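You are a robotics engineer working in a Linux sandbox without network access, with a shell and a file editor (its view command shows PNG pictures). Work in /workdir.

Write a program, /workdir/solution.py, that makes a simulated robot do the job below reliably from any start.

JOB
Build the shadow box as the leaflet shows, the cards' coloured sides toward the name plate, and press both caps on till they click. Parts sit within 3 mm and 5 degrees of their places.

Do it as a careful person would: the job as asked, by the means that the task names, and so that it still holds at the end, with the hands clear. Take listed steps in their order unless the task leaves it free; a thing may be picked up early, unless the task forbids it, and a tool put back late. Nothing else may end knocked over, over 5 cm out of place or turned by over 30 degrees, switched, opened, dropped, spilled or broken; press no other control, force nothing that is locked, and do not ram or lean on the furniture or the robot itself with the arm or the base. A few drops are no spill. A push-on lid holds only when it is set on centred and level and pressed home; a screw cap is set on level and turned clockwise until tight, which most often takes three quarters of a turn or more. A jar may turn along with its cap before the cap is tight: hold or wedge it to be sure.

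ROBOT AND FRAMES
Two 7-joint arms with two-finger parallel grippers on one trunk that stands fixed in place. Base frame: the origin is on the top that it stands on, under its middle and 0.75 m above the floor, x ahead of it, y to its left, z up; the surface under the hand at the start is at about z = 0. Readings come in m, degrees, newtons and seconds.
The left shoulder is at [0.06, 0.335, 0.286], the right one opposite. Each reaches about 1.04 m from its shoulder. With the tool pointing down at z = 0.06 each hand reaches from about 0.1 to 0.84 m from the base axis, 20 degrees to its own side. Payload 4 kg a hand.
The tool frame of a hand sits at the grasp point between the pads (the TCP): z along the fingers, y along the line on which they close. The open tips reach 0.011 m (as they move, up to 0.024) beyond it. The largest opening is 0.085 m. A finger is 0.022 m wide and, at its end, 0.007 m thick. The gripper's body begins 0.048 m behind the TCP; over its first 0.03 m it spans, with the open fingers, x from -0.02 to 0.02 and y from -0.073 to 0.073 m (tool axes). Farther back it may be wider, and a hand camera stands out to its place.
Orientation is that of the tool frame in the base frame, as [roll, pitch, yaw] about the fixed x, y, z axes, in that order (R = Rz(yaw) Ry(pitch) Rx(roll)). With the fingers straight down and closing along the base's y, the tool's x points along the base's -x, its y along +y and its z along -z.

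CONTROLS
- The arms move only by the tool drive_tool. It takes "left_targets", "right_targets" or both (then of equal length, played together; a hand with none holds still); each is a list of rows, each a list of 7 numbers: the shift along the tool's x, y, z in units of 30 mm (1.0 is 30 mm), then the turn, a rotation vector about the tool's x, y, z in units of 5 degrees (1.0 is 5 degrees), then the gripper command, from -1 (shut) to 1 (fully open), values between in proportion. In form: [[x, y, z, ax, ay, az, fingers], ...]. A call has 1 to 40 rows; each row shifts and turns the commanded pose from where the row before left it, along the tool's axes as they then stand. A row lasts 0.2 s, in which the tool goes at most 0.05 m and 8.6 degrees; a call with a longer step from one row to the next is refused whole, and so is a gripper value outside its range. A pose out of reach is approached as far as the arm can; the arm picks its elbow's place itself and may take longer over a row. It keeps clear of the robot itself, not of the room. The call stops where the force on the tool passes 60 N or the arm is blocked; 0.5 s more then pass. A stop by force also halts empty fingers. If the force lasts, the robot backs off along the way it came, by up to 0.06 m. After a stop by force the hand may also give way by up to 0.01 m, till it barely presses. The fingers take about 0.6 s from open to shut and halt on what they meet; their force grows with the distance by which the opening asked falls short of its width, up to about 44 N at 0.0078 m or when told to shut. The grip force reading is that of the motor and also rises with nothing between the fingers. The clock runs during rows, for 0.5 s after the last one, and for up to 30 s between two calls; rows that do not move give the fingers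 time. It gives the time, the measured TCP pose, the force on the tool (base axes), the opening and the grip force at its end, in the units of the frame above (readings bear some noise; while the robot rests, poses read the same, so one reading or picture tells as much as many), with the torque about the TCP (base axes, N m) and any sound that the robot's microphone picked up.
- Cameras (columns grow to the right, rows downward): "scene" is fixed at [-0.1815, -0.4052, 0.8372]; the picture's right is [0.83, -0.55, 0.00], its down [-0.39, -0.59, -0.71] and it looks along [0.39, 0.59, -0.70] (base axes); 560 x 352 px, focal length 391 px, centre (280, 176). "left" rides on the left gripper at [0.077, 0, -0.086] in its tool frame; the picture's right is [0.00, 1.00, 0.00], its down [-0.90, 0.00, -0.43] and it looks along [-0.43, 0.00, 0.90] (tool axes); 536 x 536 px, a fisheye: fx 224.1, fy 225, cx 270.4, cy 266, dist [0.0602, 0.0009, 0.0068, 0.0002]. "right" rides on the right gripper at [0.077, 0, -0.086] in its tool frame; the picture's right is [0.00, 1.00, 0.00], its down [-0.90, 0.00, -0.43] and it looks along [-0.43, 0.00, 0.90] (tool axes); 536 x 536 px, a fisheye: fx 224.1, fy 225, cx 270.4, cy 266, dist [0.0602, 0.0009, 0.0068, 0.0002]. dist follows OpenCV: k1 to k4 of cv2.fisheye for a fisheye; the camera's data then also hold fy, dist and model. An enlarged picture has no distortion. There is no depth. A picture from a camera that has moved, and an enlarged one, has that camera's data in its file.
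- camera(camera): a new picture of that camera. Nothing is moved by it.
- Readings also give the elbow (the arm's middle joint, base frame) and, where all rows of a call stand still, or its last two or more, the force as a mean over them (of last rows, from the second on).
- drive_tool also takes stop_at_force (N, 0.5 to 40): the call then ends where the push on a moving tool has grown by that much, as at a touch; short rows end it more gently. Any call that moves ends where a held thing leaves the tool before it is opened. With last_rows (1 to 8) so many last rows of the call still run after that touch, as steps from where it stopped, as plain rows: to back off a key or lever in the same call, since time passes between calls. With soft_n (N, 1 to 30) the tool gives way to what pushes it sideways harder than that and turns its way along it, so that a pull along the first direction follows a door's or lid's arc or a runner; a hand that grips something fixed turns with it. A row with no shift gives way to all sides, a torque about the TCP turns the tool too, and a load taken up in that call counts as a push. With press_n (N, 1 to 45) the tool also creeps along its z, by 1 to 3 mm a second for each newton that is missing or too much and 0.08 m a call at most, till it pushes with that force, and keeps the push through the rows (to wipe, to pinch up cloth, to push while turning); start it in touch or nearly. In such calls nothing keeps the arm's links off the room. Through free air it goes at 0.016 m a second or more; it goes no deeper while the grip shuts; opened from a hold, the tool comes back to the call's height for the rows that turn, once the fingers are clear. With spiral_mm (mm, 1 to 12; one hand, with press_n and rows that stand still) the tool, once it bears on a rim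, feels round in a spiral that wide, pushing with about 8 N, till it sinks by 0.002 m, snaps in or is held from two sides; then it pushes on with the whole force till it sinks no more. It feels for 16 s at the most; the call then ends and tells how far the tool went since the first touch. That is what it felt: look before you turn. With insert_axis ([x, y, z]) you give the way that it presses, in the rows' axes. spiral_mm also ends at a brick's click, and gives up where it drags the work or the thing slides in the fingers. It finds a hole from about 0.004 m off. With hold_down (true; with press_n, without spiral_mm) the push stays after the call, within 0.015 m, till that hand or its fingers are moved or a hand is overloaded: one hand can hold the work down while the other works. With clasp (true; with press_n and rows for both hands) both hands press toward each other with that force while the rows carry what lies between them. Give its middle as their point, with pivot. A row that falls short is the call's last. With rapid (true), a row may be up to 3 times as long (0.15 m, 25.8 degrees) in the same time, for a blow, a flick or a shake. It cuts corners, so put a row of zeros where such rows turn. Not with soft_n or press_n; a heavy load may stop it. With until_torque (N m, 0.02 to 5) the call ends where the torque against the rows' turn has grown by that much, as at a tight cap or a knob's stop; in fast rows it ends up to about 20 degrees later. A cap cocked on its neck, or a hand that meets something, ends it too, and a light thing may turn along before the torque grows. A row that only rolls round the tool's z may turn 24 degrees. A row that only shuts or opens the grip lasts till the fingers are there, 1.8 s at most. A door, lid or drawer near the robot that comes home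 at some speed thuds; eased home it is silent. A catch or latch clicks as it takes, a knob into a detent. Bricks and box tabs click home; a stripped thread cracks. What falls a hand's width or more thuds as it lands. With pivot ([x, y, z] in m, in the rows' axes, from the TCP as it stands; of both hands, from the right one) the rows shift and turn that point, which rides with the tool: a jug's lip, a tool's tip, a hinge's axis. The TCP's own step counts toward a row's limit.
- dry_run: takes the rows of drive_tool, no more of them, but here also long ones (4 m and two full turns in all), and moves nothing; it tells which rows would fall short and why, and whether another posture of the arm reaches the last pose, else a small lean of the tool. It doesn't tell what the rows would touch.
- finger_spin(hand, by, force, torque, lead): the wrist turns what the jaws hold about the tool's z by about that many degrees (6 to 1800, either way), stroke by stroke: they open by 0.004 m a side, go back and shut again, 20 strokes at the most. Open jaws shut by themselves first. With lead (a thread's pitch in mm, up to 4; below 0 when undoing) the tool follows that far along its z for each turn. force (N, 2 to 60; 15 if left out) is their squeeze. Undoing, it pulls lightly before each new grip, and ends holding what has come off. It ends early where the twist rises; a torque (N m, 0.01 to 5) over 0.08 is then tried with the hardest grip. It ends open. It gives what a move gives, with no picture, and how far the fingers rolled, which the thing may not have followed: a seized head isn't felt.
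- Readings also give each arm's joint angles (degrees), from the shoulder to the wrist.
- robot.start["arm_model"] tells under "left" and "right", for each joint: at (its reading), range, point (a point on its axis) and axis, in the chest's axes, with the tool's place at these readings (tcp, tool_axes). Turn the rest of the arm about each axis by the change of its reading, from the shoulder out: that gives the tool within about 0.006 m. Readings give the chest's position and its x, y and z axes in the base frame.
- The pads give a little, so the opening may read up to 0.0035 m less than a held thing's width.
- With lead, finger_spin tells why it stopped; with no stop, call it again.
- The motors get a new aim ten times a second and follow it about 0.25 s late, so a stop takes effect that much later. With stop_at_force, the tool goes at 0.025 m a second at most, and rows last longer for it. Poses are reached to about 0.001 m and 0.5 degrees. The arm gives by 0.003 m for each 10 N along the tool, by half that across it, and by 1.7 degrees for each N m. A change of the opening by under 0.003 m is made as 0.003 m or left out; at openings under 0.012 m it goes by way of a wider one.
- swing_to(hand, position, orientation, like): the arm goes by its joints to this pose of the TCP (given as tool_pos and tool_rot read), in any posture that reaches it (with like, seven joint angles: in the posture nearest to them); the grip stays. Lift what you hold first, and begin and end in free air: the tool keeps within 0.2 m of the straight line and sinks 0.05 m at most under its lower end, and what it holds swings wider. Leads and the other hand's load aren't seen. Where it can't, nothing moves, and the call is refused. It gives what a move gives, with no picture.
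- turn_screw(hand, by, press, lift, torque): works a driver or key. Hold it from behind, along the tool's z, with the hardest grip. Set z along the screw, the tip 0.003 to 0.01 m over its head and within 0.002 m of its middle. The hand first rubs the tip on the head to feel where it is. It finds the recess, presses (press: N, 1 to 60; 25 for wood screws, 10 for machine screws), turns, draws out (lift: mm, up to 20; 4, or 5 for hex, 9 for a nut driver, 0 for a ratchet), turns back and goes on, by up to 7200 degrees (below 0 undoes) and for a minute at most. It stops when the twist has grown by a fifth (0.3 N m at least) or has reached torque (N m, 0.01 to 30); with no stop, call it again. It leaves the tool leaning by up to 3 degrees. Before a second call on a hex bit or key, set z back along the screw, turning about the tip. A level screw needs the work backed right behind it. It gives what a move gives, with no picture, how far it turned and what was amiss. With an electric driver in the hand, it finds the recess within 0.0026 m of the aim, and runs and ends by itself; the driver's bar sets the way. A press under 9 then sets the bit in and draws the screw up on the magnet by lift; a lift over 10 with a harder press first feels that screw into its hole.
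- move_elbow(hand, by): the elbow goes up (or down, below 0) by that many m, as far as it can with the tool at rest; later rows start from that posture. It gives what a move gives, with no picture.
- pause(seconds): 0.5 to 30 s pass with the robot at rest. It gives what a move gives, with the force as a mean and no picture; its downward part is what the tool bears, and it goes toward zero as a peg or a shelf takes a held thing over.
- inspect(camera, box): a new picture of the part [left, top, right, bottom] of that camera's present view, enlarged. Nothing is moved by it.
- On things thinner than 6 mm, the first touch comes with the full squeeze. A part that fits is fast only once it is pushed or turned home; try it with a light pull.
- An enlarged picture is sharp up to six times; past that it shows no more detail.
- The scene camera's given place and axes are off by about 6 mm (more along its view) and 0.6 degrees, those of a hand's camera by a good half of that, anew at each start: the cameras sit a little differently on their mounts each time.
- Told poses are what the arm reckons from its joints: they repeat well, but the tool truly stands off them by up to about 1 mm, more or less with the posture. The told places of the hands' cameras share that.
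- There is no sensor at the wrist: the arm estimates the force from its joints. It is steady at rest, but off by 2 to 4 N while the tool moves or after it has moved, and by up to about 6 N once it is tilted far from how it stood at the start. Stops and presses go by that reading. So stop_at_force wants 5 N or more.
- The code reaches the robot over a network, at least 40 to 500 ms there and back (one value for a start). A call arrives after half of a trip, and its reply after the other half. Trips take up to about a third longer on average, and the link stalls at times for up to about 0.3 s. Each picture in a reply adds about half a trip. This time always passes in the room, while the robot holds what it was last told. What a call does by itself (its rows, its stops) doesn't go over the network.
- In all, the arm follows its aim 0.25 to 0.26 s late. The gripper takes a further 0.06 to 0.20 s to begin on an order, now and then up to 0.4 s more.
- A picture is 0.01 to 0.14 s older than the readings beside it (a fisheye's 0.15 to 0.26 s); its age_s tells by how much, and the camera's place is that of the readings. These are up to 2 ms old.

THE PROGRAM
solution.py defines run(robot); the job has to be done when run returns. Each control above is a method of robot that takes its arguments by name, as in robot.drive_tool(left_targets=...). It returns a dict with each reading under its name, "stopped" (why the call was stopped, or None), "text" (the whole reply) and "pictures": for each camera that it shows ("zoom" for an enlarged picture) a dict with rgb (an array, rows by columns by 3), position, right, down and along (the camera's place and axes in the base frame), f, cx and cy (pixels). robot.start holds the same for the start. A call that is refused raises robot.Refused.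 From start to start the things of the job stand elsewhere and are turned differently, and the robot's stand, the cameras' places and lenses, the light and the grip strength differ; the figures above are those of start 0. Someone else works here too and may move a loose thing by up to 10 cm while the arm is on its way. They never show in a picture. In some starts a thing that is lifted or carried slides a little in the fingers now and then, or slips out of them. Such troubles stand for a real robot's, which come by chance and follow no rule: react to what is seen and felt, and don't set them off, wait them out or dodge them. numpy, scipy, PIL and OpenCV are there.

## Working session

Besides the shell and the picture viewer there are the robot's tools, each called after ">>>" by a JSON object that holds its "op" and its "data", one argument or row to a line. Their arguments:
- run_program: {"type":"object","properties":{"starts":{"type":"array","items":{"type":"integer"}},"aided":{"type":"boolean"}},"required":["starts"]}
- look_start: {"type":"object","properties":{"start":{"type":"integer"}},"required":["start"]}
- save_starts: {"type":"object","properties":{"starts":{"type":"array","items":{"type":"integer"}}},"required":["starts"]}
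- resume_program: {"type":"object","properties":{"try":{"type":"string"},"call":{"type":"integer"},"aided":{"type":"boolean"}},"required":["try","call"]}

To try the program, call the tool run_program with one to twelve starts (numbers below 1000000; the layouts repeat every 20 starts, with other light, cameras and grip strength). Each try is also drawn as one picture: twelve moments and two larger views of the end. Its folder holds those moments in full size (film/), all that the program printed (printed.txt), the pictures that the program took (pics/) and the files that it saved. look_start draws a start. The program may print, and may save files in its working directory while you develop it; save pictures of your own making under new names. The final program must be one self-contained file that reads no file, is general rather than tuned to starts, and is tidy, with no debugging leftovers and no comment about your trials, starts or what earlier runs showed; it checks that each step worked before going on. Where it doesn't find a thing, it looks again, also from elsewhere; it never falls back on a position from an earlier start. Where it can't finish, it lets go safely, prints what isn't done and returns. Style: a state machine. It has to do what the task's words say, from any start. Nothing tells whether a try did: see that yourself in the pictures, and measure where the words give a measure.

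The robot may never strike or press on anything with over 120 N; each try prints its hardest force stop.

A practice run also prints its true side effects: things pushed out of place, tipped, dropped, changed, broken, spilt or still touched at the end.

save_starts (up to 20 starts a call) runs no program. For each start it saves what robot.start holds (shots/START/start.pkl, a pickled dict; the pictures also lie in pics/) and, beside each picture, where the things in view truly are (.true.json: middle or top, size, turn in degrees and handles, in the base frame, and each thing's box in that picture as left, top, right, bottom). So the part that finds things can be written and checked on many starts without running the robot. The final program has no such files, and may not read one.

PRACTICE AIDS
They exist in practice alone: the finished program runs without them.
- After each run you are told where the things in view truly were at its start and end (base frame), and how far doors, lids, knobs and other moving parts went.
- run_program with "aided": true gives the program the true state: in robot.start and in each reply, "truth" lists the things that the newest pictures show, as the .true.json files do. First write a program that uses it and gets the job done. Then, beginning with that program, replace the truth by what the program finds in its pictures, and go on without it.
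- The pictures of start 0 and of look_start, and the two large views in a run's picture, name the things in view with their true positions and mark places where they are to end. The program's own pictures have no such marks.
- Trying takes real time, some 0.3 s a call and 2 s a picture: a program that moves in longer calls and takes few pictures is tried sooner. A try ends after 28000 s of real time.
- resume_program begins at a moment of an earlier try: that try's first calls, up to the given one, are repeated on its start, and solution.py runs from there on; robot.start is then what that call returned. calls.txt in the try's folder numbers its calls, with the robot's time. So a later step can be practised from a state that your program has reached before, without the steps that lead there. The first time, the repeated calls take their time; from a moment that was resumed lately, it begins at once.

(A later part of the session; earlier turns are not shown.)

```bash
cd /workdir && cat src/40_parts.py src/42_cards.py src/45_parts.py
```

```text
# ------------------------------------------------------------------ the frame
# Its axes: x across the walls, y from the name plate to the back, the origin on the table between the pins.

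WALL_TOP, FLOOR, PIN_TOP = 126.5 * MM, 15.4 * MM, 142.5 * MM
WALL_OUT, WALL_END, APRON = 98 * MM, 72 * MM, 94.1 * MM
RIB_IN, RIB_OUT, RIB_HALF, RIB_END = 74.6 * MM, 80.8 * MM, 6.42 * MM, 70.85 * MM
SLOT_PITCH, PIN_X = 19 * MM, 89.5 * MM
RIB_SPANS = [(max(y - RIB_HALF, -RIB_END), min(y + RIB_HALF, RIB_END)) for y in (np.arange(8) - 3.5) * SLOT_PITCH]
RIB_SPANS[0], RIB_SPANS[-1] = (-RIB_END, RIB_SPANS[0][1]), (RIB_SPANS[-1][0], RIB_END)
FRAME_BOX = box_corners((-0.106, -0.082, 0.11), (0.106, 0.082, 0.14))
FRAME_LAYERS = [
    (WALL_TOP, "dark", 0.35, [(-0.096, -0.084, -0.07, 0.07), (0.084, 0.096, -0.07, 0.07)]),
    (WALL_TOP, "wood", 0.45, [(x - 0.003, x + 0.003, *span) for x in (-0.0777, 0.0777) for span in RIB_SPANS]),
    (WALL_TOP, "wood", -0.3, [(x - 0.003, x + 0.003, y - 0.002, y + 0.002)
                              for x in (-0.079, 0.079) for y in (np.arange(7) - 3) * SLOT_PITCH]),
    (FLOOR, "wood", 0.2, [(-0.042, 0.042, -0.09, -0.073)])]


def frame_outline(eye):
    edges = []
    for side in (-1, 1):
        x = side * X
        if side * eye[0] < WALL_OUT:
            edges += [edge((side * WALL_OUT, end * 0.02, WALL_TOP), (side * WALL_OUT, end * 0.07, WALL_TOP), x, ANY_STEP, 5 * MM)
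                      for end in (-1, 1)]
        edges += [edge((side * 0.083, end * WALL_END, WALL_TOP), (side * 0.097, end * WALL_END, WALL_TOP), end * Y, ANY_STEP)
                  for end in (-1, 1) if end * eye[1] < WALL_END]
        inner, outer = side * RIB_IN, side * RIB_OUT
        for near, far in RIB_SPANS:
            edges += [edge((outer, near, WALL_TOP), (outer, far, WALL_TOP), x, DARKER, 4 * MM, 2 * MM),
                      edge((inner, near, WALL_TOP), (inner, far, WALL_TOP), -x, DARKER, 8 * MM, 3 * MM),
                      edge((inner, near, WALL_TOP), (outer, near, WALL_TOP), -Y, DARKER, trim=2 * MM),
                      edge((inner, far, WALL_TOP), (outer, far, WALL_TOP), Y, DARKER, trim=2 * MM)]
        edges.append(ring(np.array([side * PIN_X, 0, PIN_TOP]), 2 * MM, DARKER, 8))
    return np.vstack(edges)


def covered(view, frame, point):
    """Whether the frame stands on the line of sight to a point."""
    local = apply(inv(frame), np.linspace(point, view.eye, 60))
    return bool(np.any(np.all(np.abs(local) < (WALL_OUT + 0.01, APRON + 0.005, PIN_TOP + 0.015), axis=1)))


def slot_pose(index):
    """Where the middle of a card's top edge belongs; slot 0 is at the back."""
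    return shift(y=(3 - index) * SLOT_PITCH, z=FLOOR + CARD_HEIGHT)


def lock_frame(view, guess, spins=(0,)):
    """The frame's pose with all six freedoms, from a guess that may be a rib's width off; None where no frame fits."""
    def fit(T):
        return fit_outline([view], frame_outline, T, [8 * MM] * 3 + [0.6 * DEG] * 2 + [3 * DEG], np.array([5, 3, 1.5, 0.8, 0.5]) * MM)

    fits = [fit(guess)]
    if fits[0][1] < 0.88:
        yaws = yaw_of(guess) + np.add.outer(spins, np.arange(-12, 13, 2) * DEG).ravel()
        fits += [fit(T) for _, T in search(view, FRAME_LAYERS, yaws, around(guess, 0.16), 3, 2 * MM)]
    T, share = max(fits, key=lambda fitted: fitted[1])
    return T if share > 0.55 else None


def solve_mount(told, frame, tools, sightings):
    """The camera's pose on the tool and the frame's pose that agree best with the frame's poses as the camera saw them."""
    top = shift(z=WALL_TOP)

    def unpack(v):
        return told @ twist(v[:6]), frame @ flat(v[6], v[7], 0, v[8])

    def misses(v):
        camera, placed = unpack(v)
        seen = [untwist(inv(placed @ top) @ tool @ camera @ sighting @ top) / np.repeat([0.5 * MM, 0.1 * DEG], 3)
                for tool, sighting in zip(tools, sightings)]
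        return np.concatenate(seen + [v[:6] / np.repeat([4 * MM, 0.4 * DEG], 3)])

    return unpack(least_squares(misses, np.zeros(9), x_scale=MM).x)


# ------------------------------------------------------------------ the cards
# A card's axes: x along its top edge, y toward its white back, the origin in the middle of the top edge.

CARD_HALF, CARD_HEIGHT, CARD_THICKNESS = 80 * MM, 110 * MM, 3 * MM
BACK = CARD_THICKNESS / 2
CARD_CORNERS = np.array([(x, 0, z) for x in (-CARD_HALF, CARD_HALF) for z in (-CARD_HEIGHT, 0)])
STAND_PITCH, STAND_FLOOR = 36 * MM, 8 * MM
STAND_TOP = STAND_FLOOR + CARD_HEIGHT
STAND_BOX = box_corners((-0.115, -0.14, 0), (0.115, 0.14, 0))
# The leaflet's order, from the back slot to the name plate: each colour's hue and its least and greatest saturation.
CARD_COLOURS = {"blue": (207, 0.25, 0.6), "pink": (346, 0.12, 0.36), "orange": (24, 0.48, 0.9), "red": (358, 0.38, 0.85),
                "purple": (278, 0.27, 0.8), "teal": (179, 0.14, 0.9), "gold": (48, 0.16, 0.8)}
CARD_NAMES = list(CARD_COLOURS)


def white_from(name):
    """Where the white layer begins: the sky is printed on white card, the others are of two layers."""
    return -BACK if name == "blue" else 0.0


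def stand_layers(places):
    """The looks of the stand, with cards at the given distances from its middle."""
    return [(STAND_TOP, "line", 0.7, [(-0.078, 0.078, y - 0.002, y + 0.002) for y in places]),
            (STAND_FLOOR, "vivid", 0.3, [(-0.088, 0.088, -0.123, 0.123)])]


def white_ridge(view, T, xs, ys):
    """How much whiter than its two sides the picture is, on a grid in the x-y plane of T; masked where it is hidden."""
    points = apply(T, np.dstack([*np.meshgrid(xs, ys, indexing="ij"), np.zeros((len(xs), len(ys)))]))
    middle, left, right = (view.sample(view.project(points + side * MM * T[:3, 1]), view.image[..., 3]) for side in (0, -2.2, 2.2))
    return np.ma.array(np.clip(middle - np.maximum(left, right), -10, 60), mask=~view.shows(points))


def white_lines(view, T, sideways, slant, count):
    """The plainest white lines in the x-y plane of T that run within `slant` of its x axis, as poses along them."""
    step = 0.25 * MM
    xs, slopes = np.arange(-70, 71, 2) * MM, np.arange(-slant, slant, 0.2 * DEG)
    ys = np.arange(-sideways - xs[-1] * slant, sideways + xs[-1] * slant, step)
    ridge = ndimage.uniform_filter1d(white_ridge(view, T, xs, ys).filled(0), 5, axis=1)
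    shifts = np.round(np.outer(slopes, xs) / step).astype(int)
    strength = np.array([np.mean([np.roll(row, -n) for row, n in zip(ridge, moves)], 0) for moves in shifts])
    strength[:, np.abs(ys) > sideways] = -np.inf
    lines = []
    for _ in range(count):
        slope, place = np.unravel_index(strength.argmax(), strength.shape)
        lines.append(T @ shift(y=ys[place]) @ turn(Z, slopes[slope]))
        strength[:, np.abs(ys - ys[place]) < 4 * MM] = -np.inf
    return lines


def fit_top_edge(view, guess, front):
    """Moves a card sideways till the white layer of its top edge fits. Gives the pose and the share that fits."""
    outline = np.vstack([edge((-CARD_HALF, y, 0), (CARD_HALF, y, 0), side * Y, LESS_WHITE, 3 * MM, 6 * MM)
                         for y, side in ((front, -1), (BACK, 1))])
    return fit_outline([view], lambda _: outline, guess, [0, MM, 0, 0, 0, DEG], [MM] * 3)


def colour_miss(colour, hue, least, most):
    """How unlike a hue within a range of saturations a colour is; about 1 for a fair match."""
    red, green, blue = colour / colour.max()
    tint = complex(red - (green + blue) / 2, 0.866 * (green - blue)) * np.exp(-1j * hue * DEG)
    tint *= np.ptp([red, green, blue]) / max(abs(tint), 1e-6)
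    return min(abs(tint - np.clip(tint.real, least, most)) / (0.02 + 0.1 * abs(tint)), 5.0)


def card_miss(view, T, name):
    """How unlike the named card, with its coloured side toward -y, the card at T looks. 0 to 1 is a fair match."""
    def colour(y, z):
        points = apply(T, [(x, y, z) for x in np.linspace(-0.07, 0.07, 40)])
        seen = view.shows(points)
        return np.median(view.colours(points[seen] if seen.any() else points), 0) + 1

    eye, white = apply(inv(T), view.eye), colour(BACK / 2, 0)
    layer = colour(-0.55 * BACK, 0) / white
    layer = colour_miss(layer, *CARD_COLOURS[name]) if white_from(name) == 0 else min(5.0, np.abs(np.log(layer)).max() / 0.05)
    face = colour(np.copysign(BACK, eye[1]), -6 * MM) / white
    face = colour_miss(face, *CARD_COLOURS[name]) if eye[1] < 0 else min(5.0, max(0.0, np.ptp(face) / face.max() - 0.24) / 0.06)
    weight = ramp(abs(eye[1]) / eye[2], 0.1, 0.25)
    return (layer + weight * face) / (1 + weight)


def read_card(views, guess, sideways):
    """Traces the top edge near a guess in the first view.

    Gives for each of the leaflet's cards how unlike it that card looks, and its pose if it is that one.
    """
    line = white_lines(views[0], guess, sideways, 3 * DEG, 1)[0]
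    fits = {front: [fit_top_edge(views[0], line @ shift(y=y), front) for y in (-BACK / 2, 0)] for front in (0.0, -BACK)}

    def reading(name, T, share):
        miss = np.average([card_miss(view, T, name) for view in views], weights=[view.focal[0] for view in views])
        return miss + 4 * ramp(share, 0.7, 0.2), T

    return {name: min((reading(name, *fit) for fit in fits[white_from(name)]), key=lambda pair: pair[0]) for name in CARD_NAMES}


# Cards on the stand, seen from two sides

def standing_cards(views, stand):
    """The poses of the cards whose top edges show in both views, whichever way they face."""
    cards, xs = [], np.arange(-135, 135, 0.5) * MM
    for first, second in itertools.product(*(white_lines(view, stand, 0.165, 12 * DEG, 12) for view in views)):
        normal = np.cross(first[:3, 0], first[:3, 3] - views[0].eye)
        rays = apply(second, np.outer((-CARD_HALF, CARD_HALF), X)) - views[1].eye
        ends = views[1].eye + rays * ((views[0].eye - views[1].eye) @ normal / (rays @ normal))[:, None]
        if np.all((ends[:, 2] > STAND_TOP - 0.02) & (ends[:, 2] < STAND_TOP + 0.045)):
            along = unit(ends[1] - ends[0])
            across = unit(np.cross(Z, along))
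            line = pose(np.column_stack([along, across, np.cross(along, across)]), ends.mean(0))
            white = np.ma.array([white_ridge(view, line, xs, np.array([-0.4, 0, 0.4]) * MM).max(1) > 20 for view in views])
            fit = ndimage.uniform_filter1d((white - 0.5).filled(0).sum(0), np.sum(np.abs(xs) < CARD_HALF), mode="constant")
            T = line @ shift(x=xs[fit.argmax()])
            if white[:, np.abs(xs - xs[fit.argmax()]) < CARD_HALF].mean(1).filled(0).min() > 0.6:
                cards.append(levelled(T, STAND_TOP) if in_stand(T) else leaning(views, T))
    return cards


def in_stand(T):
    """Whether a card's top edge is as high as it is when the card stands in a slot of the stand."""
    return np.abs(apply(T, CARD_CORNERS[1::2])[:, 2] - STAND_TOP).max() < 8 * MM


def leaning(views, T):
    """The pose of a card that doesn't stand in its slot, turned about its top edge till its ends show where they should."""
    ends = np.vstack([edge((x, 0, -0.005), (x, 0, -0.075), unit(x * X), ANY_STEP) for x in (-CARD_HALF, CARD_HALF)])

    def evidence(angle):
        return np.mean([find_edges(view, T @ turn(X, angle), ends, 1.2 * MM, 5)[2] for view in views]) + 0.15 * (angle == 0)

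    return T @ turn(X, max(np.arange(-30, 31) * DEG, key=evidence))


# A card seen edge-on from beyond one end, as the hand that takes it sees it

def corners_from(eye):
    """A card's bottom and top corners at the end that is nearer to the eye, and the top corner at its far end."""
    end = np.copysign(CARD_HALF, eye[0])
    return np.array([(end, 0, -CARD_HEIGHT), (end, 0, 0), (-end, 0, 0)])


def sight_angles(eye, points):
    return np.arctan2(points[..., 0] - eye[0], eye[2] - points[..., 2])


def corner_marks(view, T, corner):
    """The sight angles near a corner's at which the look of the card's edge changes sharply, each with what it is worth."""
    eye = apply(inv(T), view.eye)
    distance, expected = np.linalg.norm(corner - eye), sight_angles(eye, corner)
    angles = expected + np.arange(-0.03, 0.03, 0.5 * distance / view.focal[0]) / distance
    places = eye * [1, 0, 1] + distance * np.column_stack([np.sin(angles), 0 * angles, -np.cos(angles)])

    def steps(y):
        look = np.log(view.colours(apply(T, places[:, None] + np.linspace(y - 0.45, y + 0.45, 7)[:, None] * MM * Y)).mean(1) + 30)
        sharp, soft = (ndimage.gaussian_filter1d(look, width, axis=0, order=1) for width in (2.5, 9))
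        return np.linalg.norm(sharp - soft, axis=1)

    strength = np.hypot(steps(-0.7), steps(0.7))
    peaks = (strength == ndimage.maximum_filter1d(strength, 25)) & view.shows(apply(T, places))
    noise = np.percentile(strength, 35) + 1e-4
    if corner[2] < 0 or (eye[0] - corner[0]) * corner[0] < 0:
        # Where the card ends, a step that runs on to both sides belongs to what lies behind it.
        strength = strength - 1.4 * ndimage.maximum_filter1d(np.minimum(steps(-3.2), steps(3.2)), 9)
    worth = np.log(np.clip(strength / noise, 1, 25))
    rank = np.where(peaks, worth - np.abs(angles - expected) * distance / 0.015, -np.inf)
    return [(angles[i], worth[i]) for i in np.argsort(-rank)[:4] if peaks[i] and worth[i] > 1]


def fit_corners(views, guess, corners, slack, pivot=0 * X):
    """Moves a card within its plane till its corners, each in its own view, lie on marks.

    slack is the expected slide along its x and z and the expected swing about the pivot.
    Gives the pose and which of the corners were found.
    """
    eye = apply(inv(guess), views[0].eye)
    scale, order = np.linalg.norm(corners - eye, axis=1) / (0.2 * MM), np.sign(eye[0])

    def moved(v):
        return shift(*pivot + (v[0] * slack[0], 0, v[1] * slack[1])) @ turn(Y, v[2] * slack[2]) @ shift(*-pivot)

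    fits = []
    for marks in itertools.product(*(corner_marks(view, guess, corner) + [(np.nan, 0.8)] for view, corner in zip(views, corners))):
        angles, worth = np.transpose(marks)
        found = np.isfinite(angles)
        if np.all(order * np.diff(angles[found]) < -0.3 * DEG):
            fit = least_squares(lambda v: np.r_[v, ((sight_angles(eye, apply(moved(v), corners)) - angles) * scale)[found]], np.zeros(3))
            fits.append((fit.cost - worth.sum(), guess @ moved(fit.x), found))
    return min(fits, key=lambda fit: fit[0])[1:]


def fit_sides(view, guess, front):
    """Moves a card out of its plane till its two sides and the line between its layers fit. Gives the pose and the share."""
    def outline(eye):
        half, (bottom, near, far) = BACK + 0.05 * MM, corners_from(eye)
        sides = box_outline((-CARD_HALF, -half, -CARD_HEIGHT), (CARD_HALF, half, 0), eye, ANY_STEP, 2 * MM)
        sides[sides[:, 1] > 0, 9:] = DARKER
        layers = [edge(near, end, -Y, LESS_WHITE, 2.5 * MM) for end in (far, bottom) if front == 0]
        return np.vstack([sides[sides[:, 4] == 0]] + layers)

    return fit_outline([view], outline, guess, [0, 0.5 * MM, 0, 0.7 * DEG, 0, 0.7 * DEG], np.array([1.0, 0.6, 0.4]) * MM)


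def pinched(held):
    """The pose in the tool's axes that a card takes when the fingers shut on it."""
    normal = np.sign(held[1, 1]) * Y
    along = unit(held[:3, 0] * [1, 0, 1])
    return pose(np.column_stack([along, normal, np.cross(along, normal)]), held[:3, 3] * [1, 0, 1])


# ------------------------------------------------------------------ the roof
# Its axes: x along the handle, the origin in the middle of the plate's underside.

ROOF_HALF, ROOF_THICKNESS, HOLE_RADIUS = np.array([98, 72]) * MM, 6 * MM, 3.9 * MM
HANDLE_HALF, HANDLE_TOP = np.array([34, 7.7]) * MM, 24 * MM
ROOF_REST, ROOF_TOP = 16 * MM, WALL_TOP + ROOF_THICKNESS
ROOF_RIM = np.array([(*ROOF_HALF * (x, y), 0) for x in (-1, -0.5, 0, 0.5, 1) for y in (-1, 0, 1) if max(abs(x), abs(y)) == 1])


def roof_layers(rest):
    """The looks of the roof where it rests at that height."""
    return [(rest + HANDLE_TOP, "wood", 0.5, [(-0.032, 0.032, -0.006, 0.006)]),
            (rest, "pale", 0.5, [(-0.09, 0.09, 0.025, 0.065), (-0.09, 0.09, -0.065, -0.025),
                                 (-0.09, -0.05, -0.03, 0.03), (0.05, 0.09, -0.03, 0.03)]),
            (rest + HANDLE_TOP, "wood", -0.3, [(-0.045, 0.045, 0.012, 0.02), (-0.045, 0.045, -0.02, -0.012),
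                                               (-0.05, -0.041, -0.02, 0.02), (0.041, 0.05, -0.02, 0.02)])]


def handle_outline(eye):
    return box_outline((*-HANDLE_HALF, ROOF_THICKNESS), (*HANDLE_HALF, HANDLE_TOP), eye, LESS_WARM, 2 * MM)


def roof_outline(eye):
    plate = box_outline((*-ROOF_HALF, 0), (*ROOF_HALF, ROOF_THICKNESS), eye, ANY_STEP, 4 * MM)
    plate = plate[np.abs(plate[:, 5]) < 0.5]
    handle = handle_outline(eye)
    return np.vstack([plate, handle[::3]] + [ring(np.array([x, 0, ROOF_THICKNESS]), HOLE_RADIUS, ANY_STEP, 12) for x in (-PIN_X, PIN_X)])


def lock_roof(view, guess):
    """The roof's pose from a level guess; it may lie aslant, one edge on the table. None where no roof fits."""
    yaws, rest = yaw_of(guess) + np.arange(-20, 21, 2) * DEG, guess[2, 3]
    level = raised(search(view, roof_layers(rest), yaws, around(guess, 0.14), cell=1.5 * MM)[0][1], rest)
    handle = shift(z=HANDLE_TOP)
    fits = [fit_outline([view], roof_outline, level @ handle @ turn(axis, 8 * DEG) @ inv(handle), [8 * MM] * 3 + [5 * DEG] * 3,
                        np.array([8, 6, 4, 2.5, 1.5, 1, 0.7]) * MM, least=1.5) for axis in (0 * X, X, -X, Y, -Y)]
    T, share = max(fits, key=lambda fit: fit[1])
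    return T if share > 0.55 else None


# ------------------------------------------------------------------ the caps
# A cap's axes: z from its open end to its crown, the origin in the middle of the open end.

CAP_RADIUS, CAP_SHOULDER, CAP_HEIGHT, CAP_CROWN = 9 * MM, 16 * MM, 20 * MM, 5 * MM
CAP_CORNERS = box_corners((-CAP_RADIUS, -CAP_RADIUS, 0), (CAP_RADIUS, CAP_RADIUS, CAP_HEIGHT))
CAP_LAYERS = [(14 * MM, "gold", 1.0, [(-0.008, 0.008, -0.008, 0.008)]),
              (14 * MM, "gold", -0.7, [(-0.02, 0.02, 0.016, 0.02), (-0.02, 0.02, -0.02, -0.016),
                                       (0.016, 0.02, -0.02, 0.02), (-0.02, -0.016, -0.02, 0.02)])]
BOARD_TOP = 8 * MM


def turned_outline(eye, radius, shoulder, crown, height):
    """The silhouette of a brass cylinder with a bevelled top, and the rim of its crown."""
    profile = [(0, 0), (radius, 0), (radius, shoulder), (crown, height), (0, height)]
    outward = ring(0 * Z, 1, ANY_STEP, 40)[:, 6:9]
    normals = [unit(outward * (z1 - z0) + Z * (r0 - r1)) for (r0, z0), (r1, z1) in zip(profile, profile[1:])]
    facing = [np.sum(normal * (eye - outward * r - Z * z), 1) > 0 for normal, (r, z) in zip(normals, profile)]
    edges = []
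    for i in (1, 2, 3):
        rim = ring(profile[i][1] * Z, profile[i][0], BLUER, 40)
        rim[:, 6:9] = np.where(facing[i][:, None], normals[i - 1], normals[i])
        edges.append(rim[facing[i - 1] != facing[i]])
    edges.append(ring(height * Z, crown, ANY_STEP, 40)[facing[2] & facing[3]])
    if np.hypot(*eye[:2]) > 2 * radius:
        for side in (-1, 1):
            angle = np.arctan2(eye[1], eye[0]) + side * np.arccos(radius / np.hypot(*eye[:2]))
            out = np.array([np.cos(angle), np.sin(angle), 0])
            edges.append(edge(radius * out, radius * out + shoulder * Z, out, BLUER, radius / 6))
    return np.vstack(edges)


def cap_outline(eye):
    return turned_outline(eye, CAP_RADIUS, CAP_SHOULDER, CAP_CROWN, CAP_HEIGHT)


def pin_outline(eye):
    """The part of a pin that stands above the roof."""
    edges = turned_outline(eye, 3 * MM, PIN_TOP - ROOF_TOP - 2 * MM, 2 * MM, PIN_TOP - ROOF_TOP)
    return edges[edges[:, 2] > 0.5 * MM]


def fit_cap(view, guess, reaches, tilt=4 * DEG, sideways=4 * MM):
    return fit_outline([view], cap_outline, guess, [sideways, sideways, 4 * MM, tilt, tilt, 0], np.array(reaches) * MM, least=2.0)


def lock_cap(view, spot):
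    """The pose of the cap at a spot, standing or lying, on the table or on the board. None where no cap fits.

    The y axis of a lying cap points up.
    """
    x, y = spot[:2]
    found = search(view, CAP_LAYERS, [0], around(shift(x, y), 0.05), count=2, cell=MM)
    middle = max(found, key=lambda hit: hit[0] - 20 * np.hypot(hit[1][0, 3] - x, hit[1][1, 3] - y))[1][:3, 3] + CAP_LAYERS[0][0] * Z
    fits = []
    for ground in (0, BOARD_TOP):
        centre = shift(*view.on_level(view.project(middle), ground + CAP_RADIUS))
        lying = [turn(Z, heading) @ turn(Y, np.pi / 2) for heading in np.arange(0, 360, 30) * DEG]
        fits += [fit_cap(view, centre @ R @ shift(z=-CAP_RADIUS), (3, 2, 1.2, 0.7, 0.5), 12 * DEG) for R in lying]
        fits += [fit_cap(view, centre @ shift(z=-CAP_RADIUS), (first, 2, 1.2, 0.7, 0.5)) for first in (2, 4)]
    T, share = max(fits, key=lambda fit: fit[1])
    note('cap shares', sorted(round(float(f[1]), 2) for f in fits)[::-1][:6])
    if share < 0.55:
        return None
    axis = T[:3, 2]
    up = unit(np.cross(axis, X if tilt_of(T) < 45 * DEG else np.cross(Z, axis)))
    return pose(np.column_stack([np.cross(up, axis), up, axis]), T[:3, 3])
```

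```bash
cd /workdir && cat src/50_arm.py src/55_hand.py src/58_plan.py
```

```text
# ------------------------------------------------------------------ the arms

class Kinematics:
    """The arm as a ball joint, an elbow and a ball joint: good enough to choose postures and grips."""

    SWIVELS = np.radians(np.arange(-75, 76, 15))

    def __init__(self, model, chest):
        back, points, axes = np.eye(4), [], []
        for angle, point, axis in zip(np.radians(model["at"]), model["point"], model["axis"]):
            point, axis = apply(back, point), back[:3, :3] @ axis
            points.append(point)
            axes.append(axis)
            back = shift(*point) @ turn(unit(axis), -angle) @ shift(*-point) @ back
        tool = back @ pose(np.transpose(model["tool_axes"]), model["tcp"])
        self.signs = np.array([np.sign(axis[1 if i % 2 else 2]) for i, axis in enumerate(axes)])
        self.upright = tool[:3, :3]
        self.shoulder = chest + [points[0][0], points[0][1], points[1][2]]
        self.upper, self.fore, self.hand = np.diff([points[1][2], points[3][2], points[5][2], tool[2, 3]])
        self.limits = np.radians(model["range"])

    def wrist(self, T):
        return T[:3, 3] - self.hand * T[:3, 2]

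    def postures(self, T):
        """Joint angles and elbow places that reach T with the elbow up, one for each swivel."""
        line = self.wrist(T) - self.shoulder
        span = np.linalg.norm(line)
        if not abs(self.upper - self.fore) < span < self.upper + self.fore:
            return np.zeros((0, 7)), np.zeros((0, 3))
        line = line / span
        along = (self.upper ** 2 - self.fore ** 2 + span ** 2) / (2 * span)
        up = unit(Z - line * line[2])
        out = np.outer(np.cos(self.SWIVELS), up) + np.outer(np.sin(self.SWIVELS), np.cross(line, up))
        upper = along * line + np.sqrt(self.upper ** 2 - along ** 2) * out
        fore = unit(line * span - upper)
        hinge = unit(np.cross(upper, fore))
        shoulder = np.stack([np.cross(hinge, unit(upper)), hinge, unit(upper)], -1)
        forearm = np.stack([np.cross(hinge, fore), hinge, fore], -1)
        bend = np.arccos(np.sum(unit(upper) * fore, -1))
        first = self.euler(shoulder, lambda a: np.abs(a[:, 2]))
        last = self.euler(forearm.transpose(0, 2, 1) @ T[:3, :3] @ self.upright.T, lambda a: np.abs(a[:, 0]))
        return np.column_stack([first, bend, last]) * self.signs, self.shoulder + upper

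    @staticmethod
    def euler(R, strain):
        """Of the two z-y-z angle sets of each rotation, the one of less strain."""
        a = np.column_stack([np.arctan2(R[:, 1, 2], R[:, 0, 2]), np.arccos(np.clip(R[:, 2, 2], -1, 1)),
                             np.arctan2(R[:, 2, 1], -R[:, 2, 0])])
        b = wrap(a * [1, -1, 1] + [np.pi, 0, np.pi])
        return np.where((strain(a) <= strain(b))[:, None], a, b)

    def base_balls(self):
        return np.array([[*self.shoulder[:2], z, 0.05] for z in np.linspace(0.03, self.shoulder[2] + 0.03, 7)])

    def arm_balls(self, T, elbows):
        """Balls (x, y, z, radius) that cover the arm from the upper arm on, one set for each elbow place."""
        elbows, wrist = elbows[:, None], self.wrist(T)
        centres = np.concatenate([self.shoulder + (elbows - self.shoulder) * np.linspace(0.2, 1, 6)[:, None],
                                  elbows + (wrist - elbows) * np.linspace(0.2, 1, 5)[:, None]], 1)
        return np.concatenate([centres, np.full(centres.shape[:2] + (1,), 0.048)], -1)


CAMERA_PLACE = (0.077, 0, -0.086)
HAND_BALLS = np.array([[0, 0, -0.25, 0.045], [0, 0, -0.19, 0.045], [0, 0, -0.13, 0.045], [0.05, 0, -0.16, 0.04],
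                       [0, 0.035, -0.075, 0.035], [0, -0.035, -0.075, 0.035], [*CAMERA_PLACE, 0.025], [0, 0, -0.02, 0.022]])
MAST_BALLS = np.array([[0, 0, z, 0.06 if z < 0.15 else 0.035] for z in np.arange(0.03, 0.9, 0.05)])


def hand_balls(T, load=()):
    """Balls that cover the hand, and the points (in the tool's axes) of what it carries, which need less room."""
    balls = np.vstack([HAND_BALLS] + [[*point, -0.01] for point in load])
    return np.c_[apply(T, balls[:, :3]), balls[:, 3]]


def clearance(balls, others):
    """The least distance between the surfaces of two sets of balls."""
    distance = np.linalg.norm(balls[..., :, None, :3] - others[:, :3], axis=-1)
    return (distance - balls[..., :, None, 3] - others[:, 3]).min((-1, -2))


class Trouble(Exception):
    """A step didn't work; the state machine decides what to try next."""


class Hand:
    """One arm with its gripper and its camera."""

    FULL_OPENING = 0.085
    HIGH = 0.34

    def __init__(self, robot, side, readings, room):
        self.robot, self.side, self.readings, self.room = robot, side, readings, room
        self.kinematics = Kinematics(robot.start["arm_model"][side], np.array(robot.start["chest position"]))
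        self.lens = View(robot.start["pictures"][side])
        self.camera = self.told_camera = inv(self.tool) @ self.lens.pose
        self.calibrated = False
        self.aim = self.tool
        self.opening = self.FULL_OPENING
        self.other = None
        self.heard = ""

    # Readings

    def reading(self, name):
        return np.array(self.readings[f"{self.side}_{name}"])

    @property
    def tool(self):
        rotation = Rotation.from_euler("xyz", self.reading("tool_rot"), degrees=True).as_matrix()
        return pose(rotation, self.reading("tool_pos"))

    @property
    def eye(self):
        return apply(self.tool, self.camera[:3, 3])

    @property
    def gap(self):
        return float(self.reading("finger_gap"))

    # Planning

    def obstacles(self, other_too):
        """What this arm has to keep clear of: the mast, the other arm's base and, if asked, the rest of that arm."""
        other = self.other
        balls = [MAST_BALLS, other.kinematics.base_balls()]
        if other_too:
            balls += [hand_balls(other.tool), other.kinematics.arm_balls(other.tool, other.reading("elbow")[None])[0]]
        return np.vstack(balls)

    def strains(self, T, obstacles, load):
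        """The postures that reach T and how awkward each one is (infinite where it won't do)."""
        arm = self.kinematics
        joints, elbows = arm.postures(T)
        balls = hand_balls(T, load)
        if len(joints) == 0 or not self.room.allows(balls):
            return np.zeros((len(arm.SWIVELS), 7)), np.full(len(arm.SWIVELS), np.inf)
        spare = np.minimum(joints - arm.limits[:, 0], arm.limits[:, 1] - joints) / DEG
        spare[:, 3] = np.minimum(4 + 2 * spare[:, 3], joints[:, 3] / DEG - 20)
        room = np.minimum(clearance(arm.arm_balls(T, elbows), obstacles), clearance(balls, np.vstack([obstacles, arm.base_balls()])))
        strain = arm.SWIVELS ** 2 + np.sum(ramp(spare, 25, 0) ** 2, 1) + ramp(room, 0.06, 0.015) ** 2
        return joints, np.where((spare.min(1) > 4) & (room > 0.022), strain, np.inf)

    def strain(self, poses, obstacles, load=()):
        """How awkward it is to pass through the poses with little swinging of the elbow, and the joints to begin with.

        The load is taken up at the first pose.
        """
        swivels = self.kinematics.SWIVELS
        first, total = self.strains(poses[0], obstacles, ())
        last = first
        for T in poses[1:]:
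            if np.isinf(total).all():
                break
            joints, strain = self.strains(T, obstacles, load)
            steps = total + 8 * np.subtract.outer(swivels, swivels) ** 2
            steps[np.abs(np.subtract.outer(joints[:, 6], last[:, 6])) > np.pi / 2] = np.inf
            first, last, total = first[steps.argmin(1)], joints, np.maximum(steps.min(1), strain)
        return total.min(), first[total.argmin()] if np.isfinite(total.min()) else None

    def in_reach(self, poses):
        rows = [self.row(a, b) for a, b in zip([self.aim] + list(poses), poses)]
        return "short" not in self.robot.dry_run(**{self.side + "_targets": rows})["text"]

    def gate(self, T):
        """A high pose near T, well within reach, at which a swing may begin or end."""
        T = at_height(T, max(T[2, 3], self.HIGH))
        x, y, z = self.kinematics.wrist(T) - self.kinematics.shoulder
        out = np.hypot(x, y)
        wanted = np.clip(out, 0.2, np.sqrt(max(0.66 ** 2 - z ** 2, 0.05)))
        return shift(x * (wanted / out - 1), y * (wanted / out - 1)) @ T

    def vantages(self, target, distance, sight=-Z, spread=25 * DEG, other_too=True):
        """Tool poses from which the camera sees `target` from about that far along about `sight`, the best first."""
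        obstacles, line = self.obstacles(other_too), np.array([-np.sin(12 * DEG), 0, np.cos(12 * DEG)])
        found = []
        for heading in np.arange(0, 360, 20) * DEG:
            for pitch in np.arange(-60, 61, 12) * DEG:
                T = turn(Z, heading) @ turn(Y, pitch) @ FINGERS_DOWN
                off = np.arccos(np.clip(T[:3, :3] @ line @ unit(sight), -1, 1))
                if off <= spread:
                    T[:3, 3] = target - T[:3, :3] @ (self.camera[:3, 3] + distance * line)
                    strain = self.strain([T], obstacles)[0] if T[2, 3] > self.room.PARTS_TOP + 0.03 else np.inf
                    if np.isfinite(strain):
                        found.append((strain + 3 * off ** 2 + 0.3 * pitch ** 2 + 0.15 * apart(self.aim, T)[1], len(found), T))
        return [T for _, _, T in sorted(found)]

    # Moving

    def row(self, start, goal):
        v = untwist(inv(start) @ goal)
        return [float(n) for n in (*v[:3] / 0.03, *v[3:] / (5 * DEG), 2 * self.opening / self.FULL_OPENING - 1)]

    def drive(self, poses, **options):
        """Plays one row for each pose. Gives the reason of a stop, or None."""
        for first in range(0, len(poses), 40):
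            part = poses[first:first + 40]
            rows = [self.row(a, b) for a, b in zip([self.aim] + part, part)]
            reply = self.robot.drive_tool(**{self.side + "_targets": rows}, **options)
            self.readings.update(reply)
            self.heard += str(reply.get("heard", ""))
            self.aim = part[-1]
            distance, angle = apart(self.aim, self.tool)
            if reply["stopped"] or distance > 15 * MM or angle > 4 * DEG:
                self.aim = self.tool
                return reply["stopped"] or "fell short"
        return None

    def move(self, *goals, speed=0.2, rest=1, **options):
        """Goes through the poses in straight lines. Gives the reason of a stop, or None."""
        poses = []
        for start, goal in zip((self.aim,) + goals, goals):
            poses += between(start, goal, 0.2 * speed, 8 * DEG)
        return self.drive(poses + [goals[-1]] * rest, **options)

    def go(self, *goals, **options):
        stop = self.move(*goals, **options)
        if stop:
            raise Trouble(f"the {self.side} hand was stopped: {stop}")

    def settle(self, goal, points):
        """Goes to a pose and corrects it till the points (in the tool's axes) read as being in their places."""
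        for _ in range(4):
            self.go(goal @ inv(self.tool) @ self.aim, speed=0.08)
            if np.abs(apply(goal, points) - apply(self.tool, points))[:, :2].max() < 0.5 * MM:
                break

    def set_opening(self, opening):
        self.opening = opening
        self.drive([self.aim] * 4)

    def press(self, force):
        """Pushes along the fingers till that force is reached, and takes the push off again."""
        self.drive([self.aim] * 10, press_n=force)
        self.move(self.aim @ shift(z=-0.01 - 0.7 * MM * force), speed=0.06)
        self.aim = self.tool

    def rise(self):
        """Takes the hand up, clear of everything on the table."""
        if self.aim[2, 3] < self.HIGH - 0.01:
            self.move(at_height(self.aim, max(self.aim[2, 3], self.room.PARTS_TOP + 0.04)), self.gate(self.aim), rest=0)

    def travel(self, goal, like=None):
        """Takes the empty hand to a pose in free air, with the arm in an easy posture."""
        obstacles = self.obstacles(True)
        if like is None and apart(self.aim, goal)[0] < 0.2 and min(self.aim[2, 3], goal[2, 3]) > self.room.PARTS_TOP + 0.03:
            way = between(self.aim, goal, 0.05, 30 * DEG)
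            if self.strain([self.aim] + way, obstacles)[0] < 1 and self.in_reach(way):
                return self.go(goal)
        self.rise()
        gate = self.gate(goal)
        way = [at_height(goal, max(goal[2, 3], self.room.PARTS_TOP + 0.04)), goal]
        joints = self.strain([gate] + way, obstacles)[1]
        joints = like if joints is None else joints
        if joints is None:
            raise Trouble(f"the {self.side} hand has no way to its goal")
        angles = Rotation.from_matrix(gate[:3, :3]).as_euler("xyz", degrees=True)
        try:
            reply = self.robot.swing_to(hand=self.side, position=gate[:3, 3].tolist(), orientation=angles.tolist(),
                                        like=np.degrees(joints).tolist())
        except self.robot.Refused as refusal:
            raise Trouble(f"the {self.side} arm can't swing there: {refusal}")
        self.readings.update(reply)
        self.aim = gate if apart(gate, self.tool)[0] < 3 * MM else self.tool
        if apart(self.aim, goal)[0] > MM:
            if not self.in_reach(way):
                raise Trouble(f"the {self.side} hand can't reach its goal")
            self.go(*way)

    def visit(self, poses):
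        """Travels to the first of the poses that the arm can get to."""
        for goal in poses[:4]:
            try:
                return self.travel(goal)
            except Trouble:
                continue
        raise Trouble(f"the {self.side} hand finds no place to look from")

    @property
    def parking_place(self):
        x, y, _ = self.kinematics.shoulder
        return np.array([x + 0.2, 2 * y, self.HIGH + 0.02])

    @property
    def parked(self):
        return np.linalg.norm(self.aim[:3, 3] - self.parking_place) < 0.02

    def park(self):
        """Takes the hand out to its own side, away from the other arm's work."""
        if not self.parked:
            places = [flat(*self.parking_place, yaw) @ FINGERS_DOWN for yaw in np.arange(4) * np.pi / 2]
            obstacles = self.obstacles(False)
            self.visit(sorted(places, key=lambda T: self.strain([T], obstacles)[0] + 0.1 * apart(self.aim, T)[1]))

    # Looking

    def look(self, points=None):
        """A new picture: the whole view, or an enlarged one that holds the points."""
        if points is None:
            picture = self.robot.camera(camera=self.side)["pictures"][self.side]
        else:
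            picture = self.robot.inspect(camera=self.side, box=self.box_around(points))["pictures"]["zoom"]
        return View(picture, self.tool @ self.camera, self.tool, self.gap)

    def box_around(self, points):
        """The box in the fisheye picture whose enlargement just holds the points."""
        local = apply(inv(self.tool @ self.camera), points)
        plane = np.clip(local[:, :2] / np.maximum(local[:, 2:], 1e-3), -1.6, 1.6)
        middle, half = (plane.min(0) + plane.max(0)) / 2, max(np.ptp(plane, axis=0).max() / 2, 0.2)
        wanted = np.r_[middle - half, middle + half]
        window = wanted.copy()
        for _ in range(12):
            box = np.clip(self.lens.pixels(np.c_[window.reshape(2, 2), [1, 1]]).ravel(), 0, self.lens.size[0])
            rays = self.lens.directions([(u, v) for u in np.linspace(box[0], box[2], 5) for v in np.linspace(box[1], box[3], 5)])
            shown = rays[:, :2] / np.maximum(rays[:, 2:], 0.2)
            window += 0.4 * (wanted - np.r_[shown.min(0), shown.max(0)])
        return [int(round(n)) for n in box]


class Room:
    """The space that the hands may use. The leaflet's easel rises beyond the parts, so they keep high out there."""

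    PARTS_TOP = 0.145
    EASEL_TOP = 0.27

    def __init__(self):
        self.parts_end = 0.42

    def allows(self, balls):
        beyond = balls[:, 0] + 0.8 * np.abs(balls[:, 3]) - self.parts_end
        floor = np.clip(1.45 * beyond, 0, self.EASEL_TOP)
        return bool(np.all((balls[:, 2] - balls[:, 3] > floor) & (beyond < 0.3)))


# ------------------------------------------------------------------ planning a carry

CARRY_HEIGHT = 0.162


def tips_at(point, heading=0.0, lean=0.0, opening=0.0):
    """The tool's pose that puts the fingertips at a point. The camera stands out toward `heading`; `lean` tips it down."""
    return shift(*point) @ turn(Z, heading) @ turn(Y, lean) @ FINGERS_DOWN @ shift(z=-finger_reach(opening))


class Plan:
    """Which hand takes a part, how it holds it (the tool's pose in the part's axes) and how it carries it.

    `seat` is the part's pose in the frame's axes at the end. Where the arm can't fold far enough to take a card all the
    way down, it lets it glide the last `let_go_height` of its slot.
    """

    def __init__(self, hand, part, grip, seat, let_go_height, spin, detour, stand_off):
        self.hand, self.part, self.grip, self.seat, self.let_go_height = hand, part, grip, seat, let_go_height
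        self.spin, self.detour, self.stand_off = spin, detour, stand_off
        self.key = hand.side, grip.tobytes(), let_go_height
        self.joints = None

    def over(self, T, up=Z):
        """The part's pose when it is lifted from T till it passes over everything."""
        return shift(*up / up[2] * (CARRY_HEIGHT - apply(T, self.part.corners)[:, 2].min())) @ T

    def hover(self, frame):
        """The part's pose short of its seat, at which the camera sees both it and the frame."""
        target = self.over(frame @ self.seat)
        stand_off = self.stand_off * (1, 0.85, 0.7)[self.part.troubles % 3]
        return shift(*-stand_off * unit((target @ self.grip)[:3, 0] * [1, 1, 0])) @ target

    def way(self, start, goal, back=False):
        """The tool's poses that carry the part from one pose to another, turning it the planned way round."""
        half = -self.spin / 2 if back else self.spin / 2
        spin = half + wrap(yaw_of(goal) - yaw_of(start) - half)
        start, goal = start @ self.grip, goal @ self.grip
        rest = untwist(inv(turn(Z, spin) @ start) @ goal)[3:]
        distance = apart(start, goal)[0]
        count = int(max(3, (abs(spin) + np.linalg.norm(rest)) / (25 * DEG), distance / 0.07))
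        poses = []
        for share in np.linspace(0, 1, count + 1)[1:]:
            T = turn(Z, share * spin) @ start @ turn(rest, share)
            bulge = min(self.detour, distance) * np.sin(np.pi * share)
            T[:3, 3] = (1 - share) * start[:3, 3] + share * goal[:3, 3] + bulge * X
            poses.append(T)
        return poses

    def route(self, frame):
        """All of the tool's poses from the grasp to the release."""
        source, lifted, target = self.part.pose, self.over(self.part.pose, self.part.up), frame @ self.seat
        return ([source @ self.grip, lifted @ self.grip] + self.way(lifted, self.hover(frame)) +
                [self.over(target) @ self.grip, raised(target, self.let_go_height) @ self.grip])


def draft_plans(hand, part, frame):
    """The plans whose two ends the hand reaches, each with the strain there and what it costs besides."""
    obstacles = hand.obstacles(False)
    for cost, grip in part.grips():
        at_source = hand.strain([part.pose @ grip], obstacles)[0]
        for seat, height in itertools.product(part.seats, part.let_go_heights) if np.isfinite(at_source) else ():
            at_ends = max(at_source, hand.strain([raised(frame @ seat, height) @ grip], obstacles)[0])
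            short = wrap(yaw_of(frame @ seat) - yaw_of(part.pose))
            spins = (short, short - np.copysign(2 * np.pi, short)) if np.isfinite(at_ends) else ()
            for spin, detour, stand_off in itertools.product(spins, (0, 0.08), part.stand_offs):
                extra = 30 * height + 0.03 * abs(spin) + detour + 20 * (part.stand_offs[0] - stand_off) + 0.15 * hand.parked
                yield at_ends, cost + extra, Plan(hand, part, grip, seat, height, spin, detour, stand_off)


def make_plans(hands, part, frame, count=6):
    """The easiest ways to bring a part to a seat, the best first, leaving out those that the arm has refused."""
    drafts, found = [draft for hand in hands for draft in draft_plans(hand, part, frame)], {}
    for at_ends, cost, plan in sorted(drafts, key=lambda draft: draft[0] + draft[1]):
        if sum(total <= at_ends + cost for total, _ in found.values()) >= count:
            break
        to_beat = found.get(plan.key, (np.inf,))[0]
        if at_ends + cost < to_beat and plan.key not in part.refused:
            load = apply(inv(plan.grip), part.corners)
            strain, plan.joints = plan.hand.strain(plan.route(frame), plan.hand.obstacles(False), load)
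            if strain + cost < to_beat:
                found[plan.key] = strain + cost, plan
    return [plan for _, plan in sorted(found.values(), key=lambda entry: entry[0])[:count]]
```

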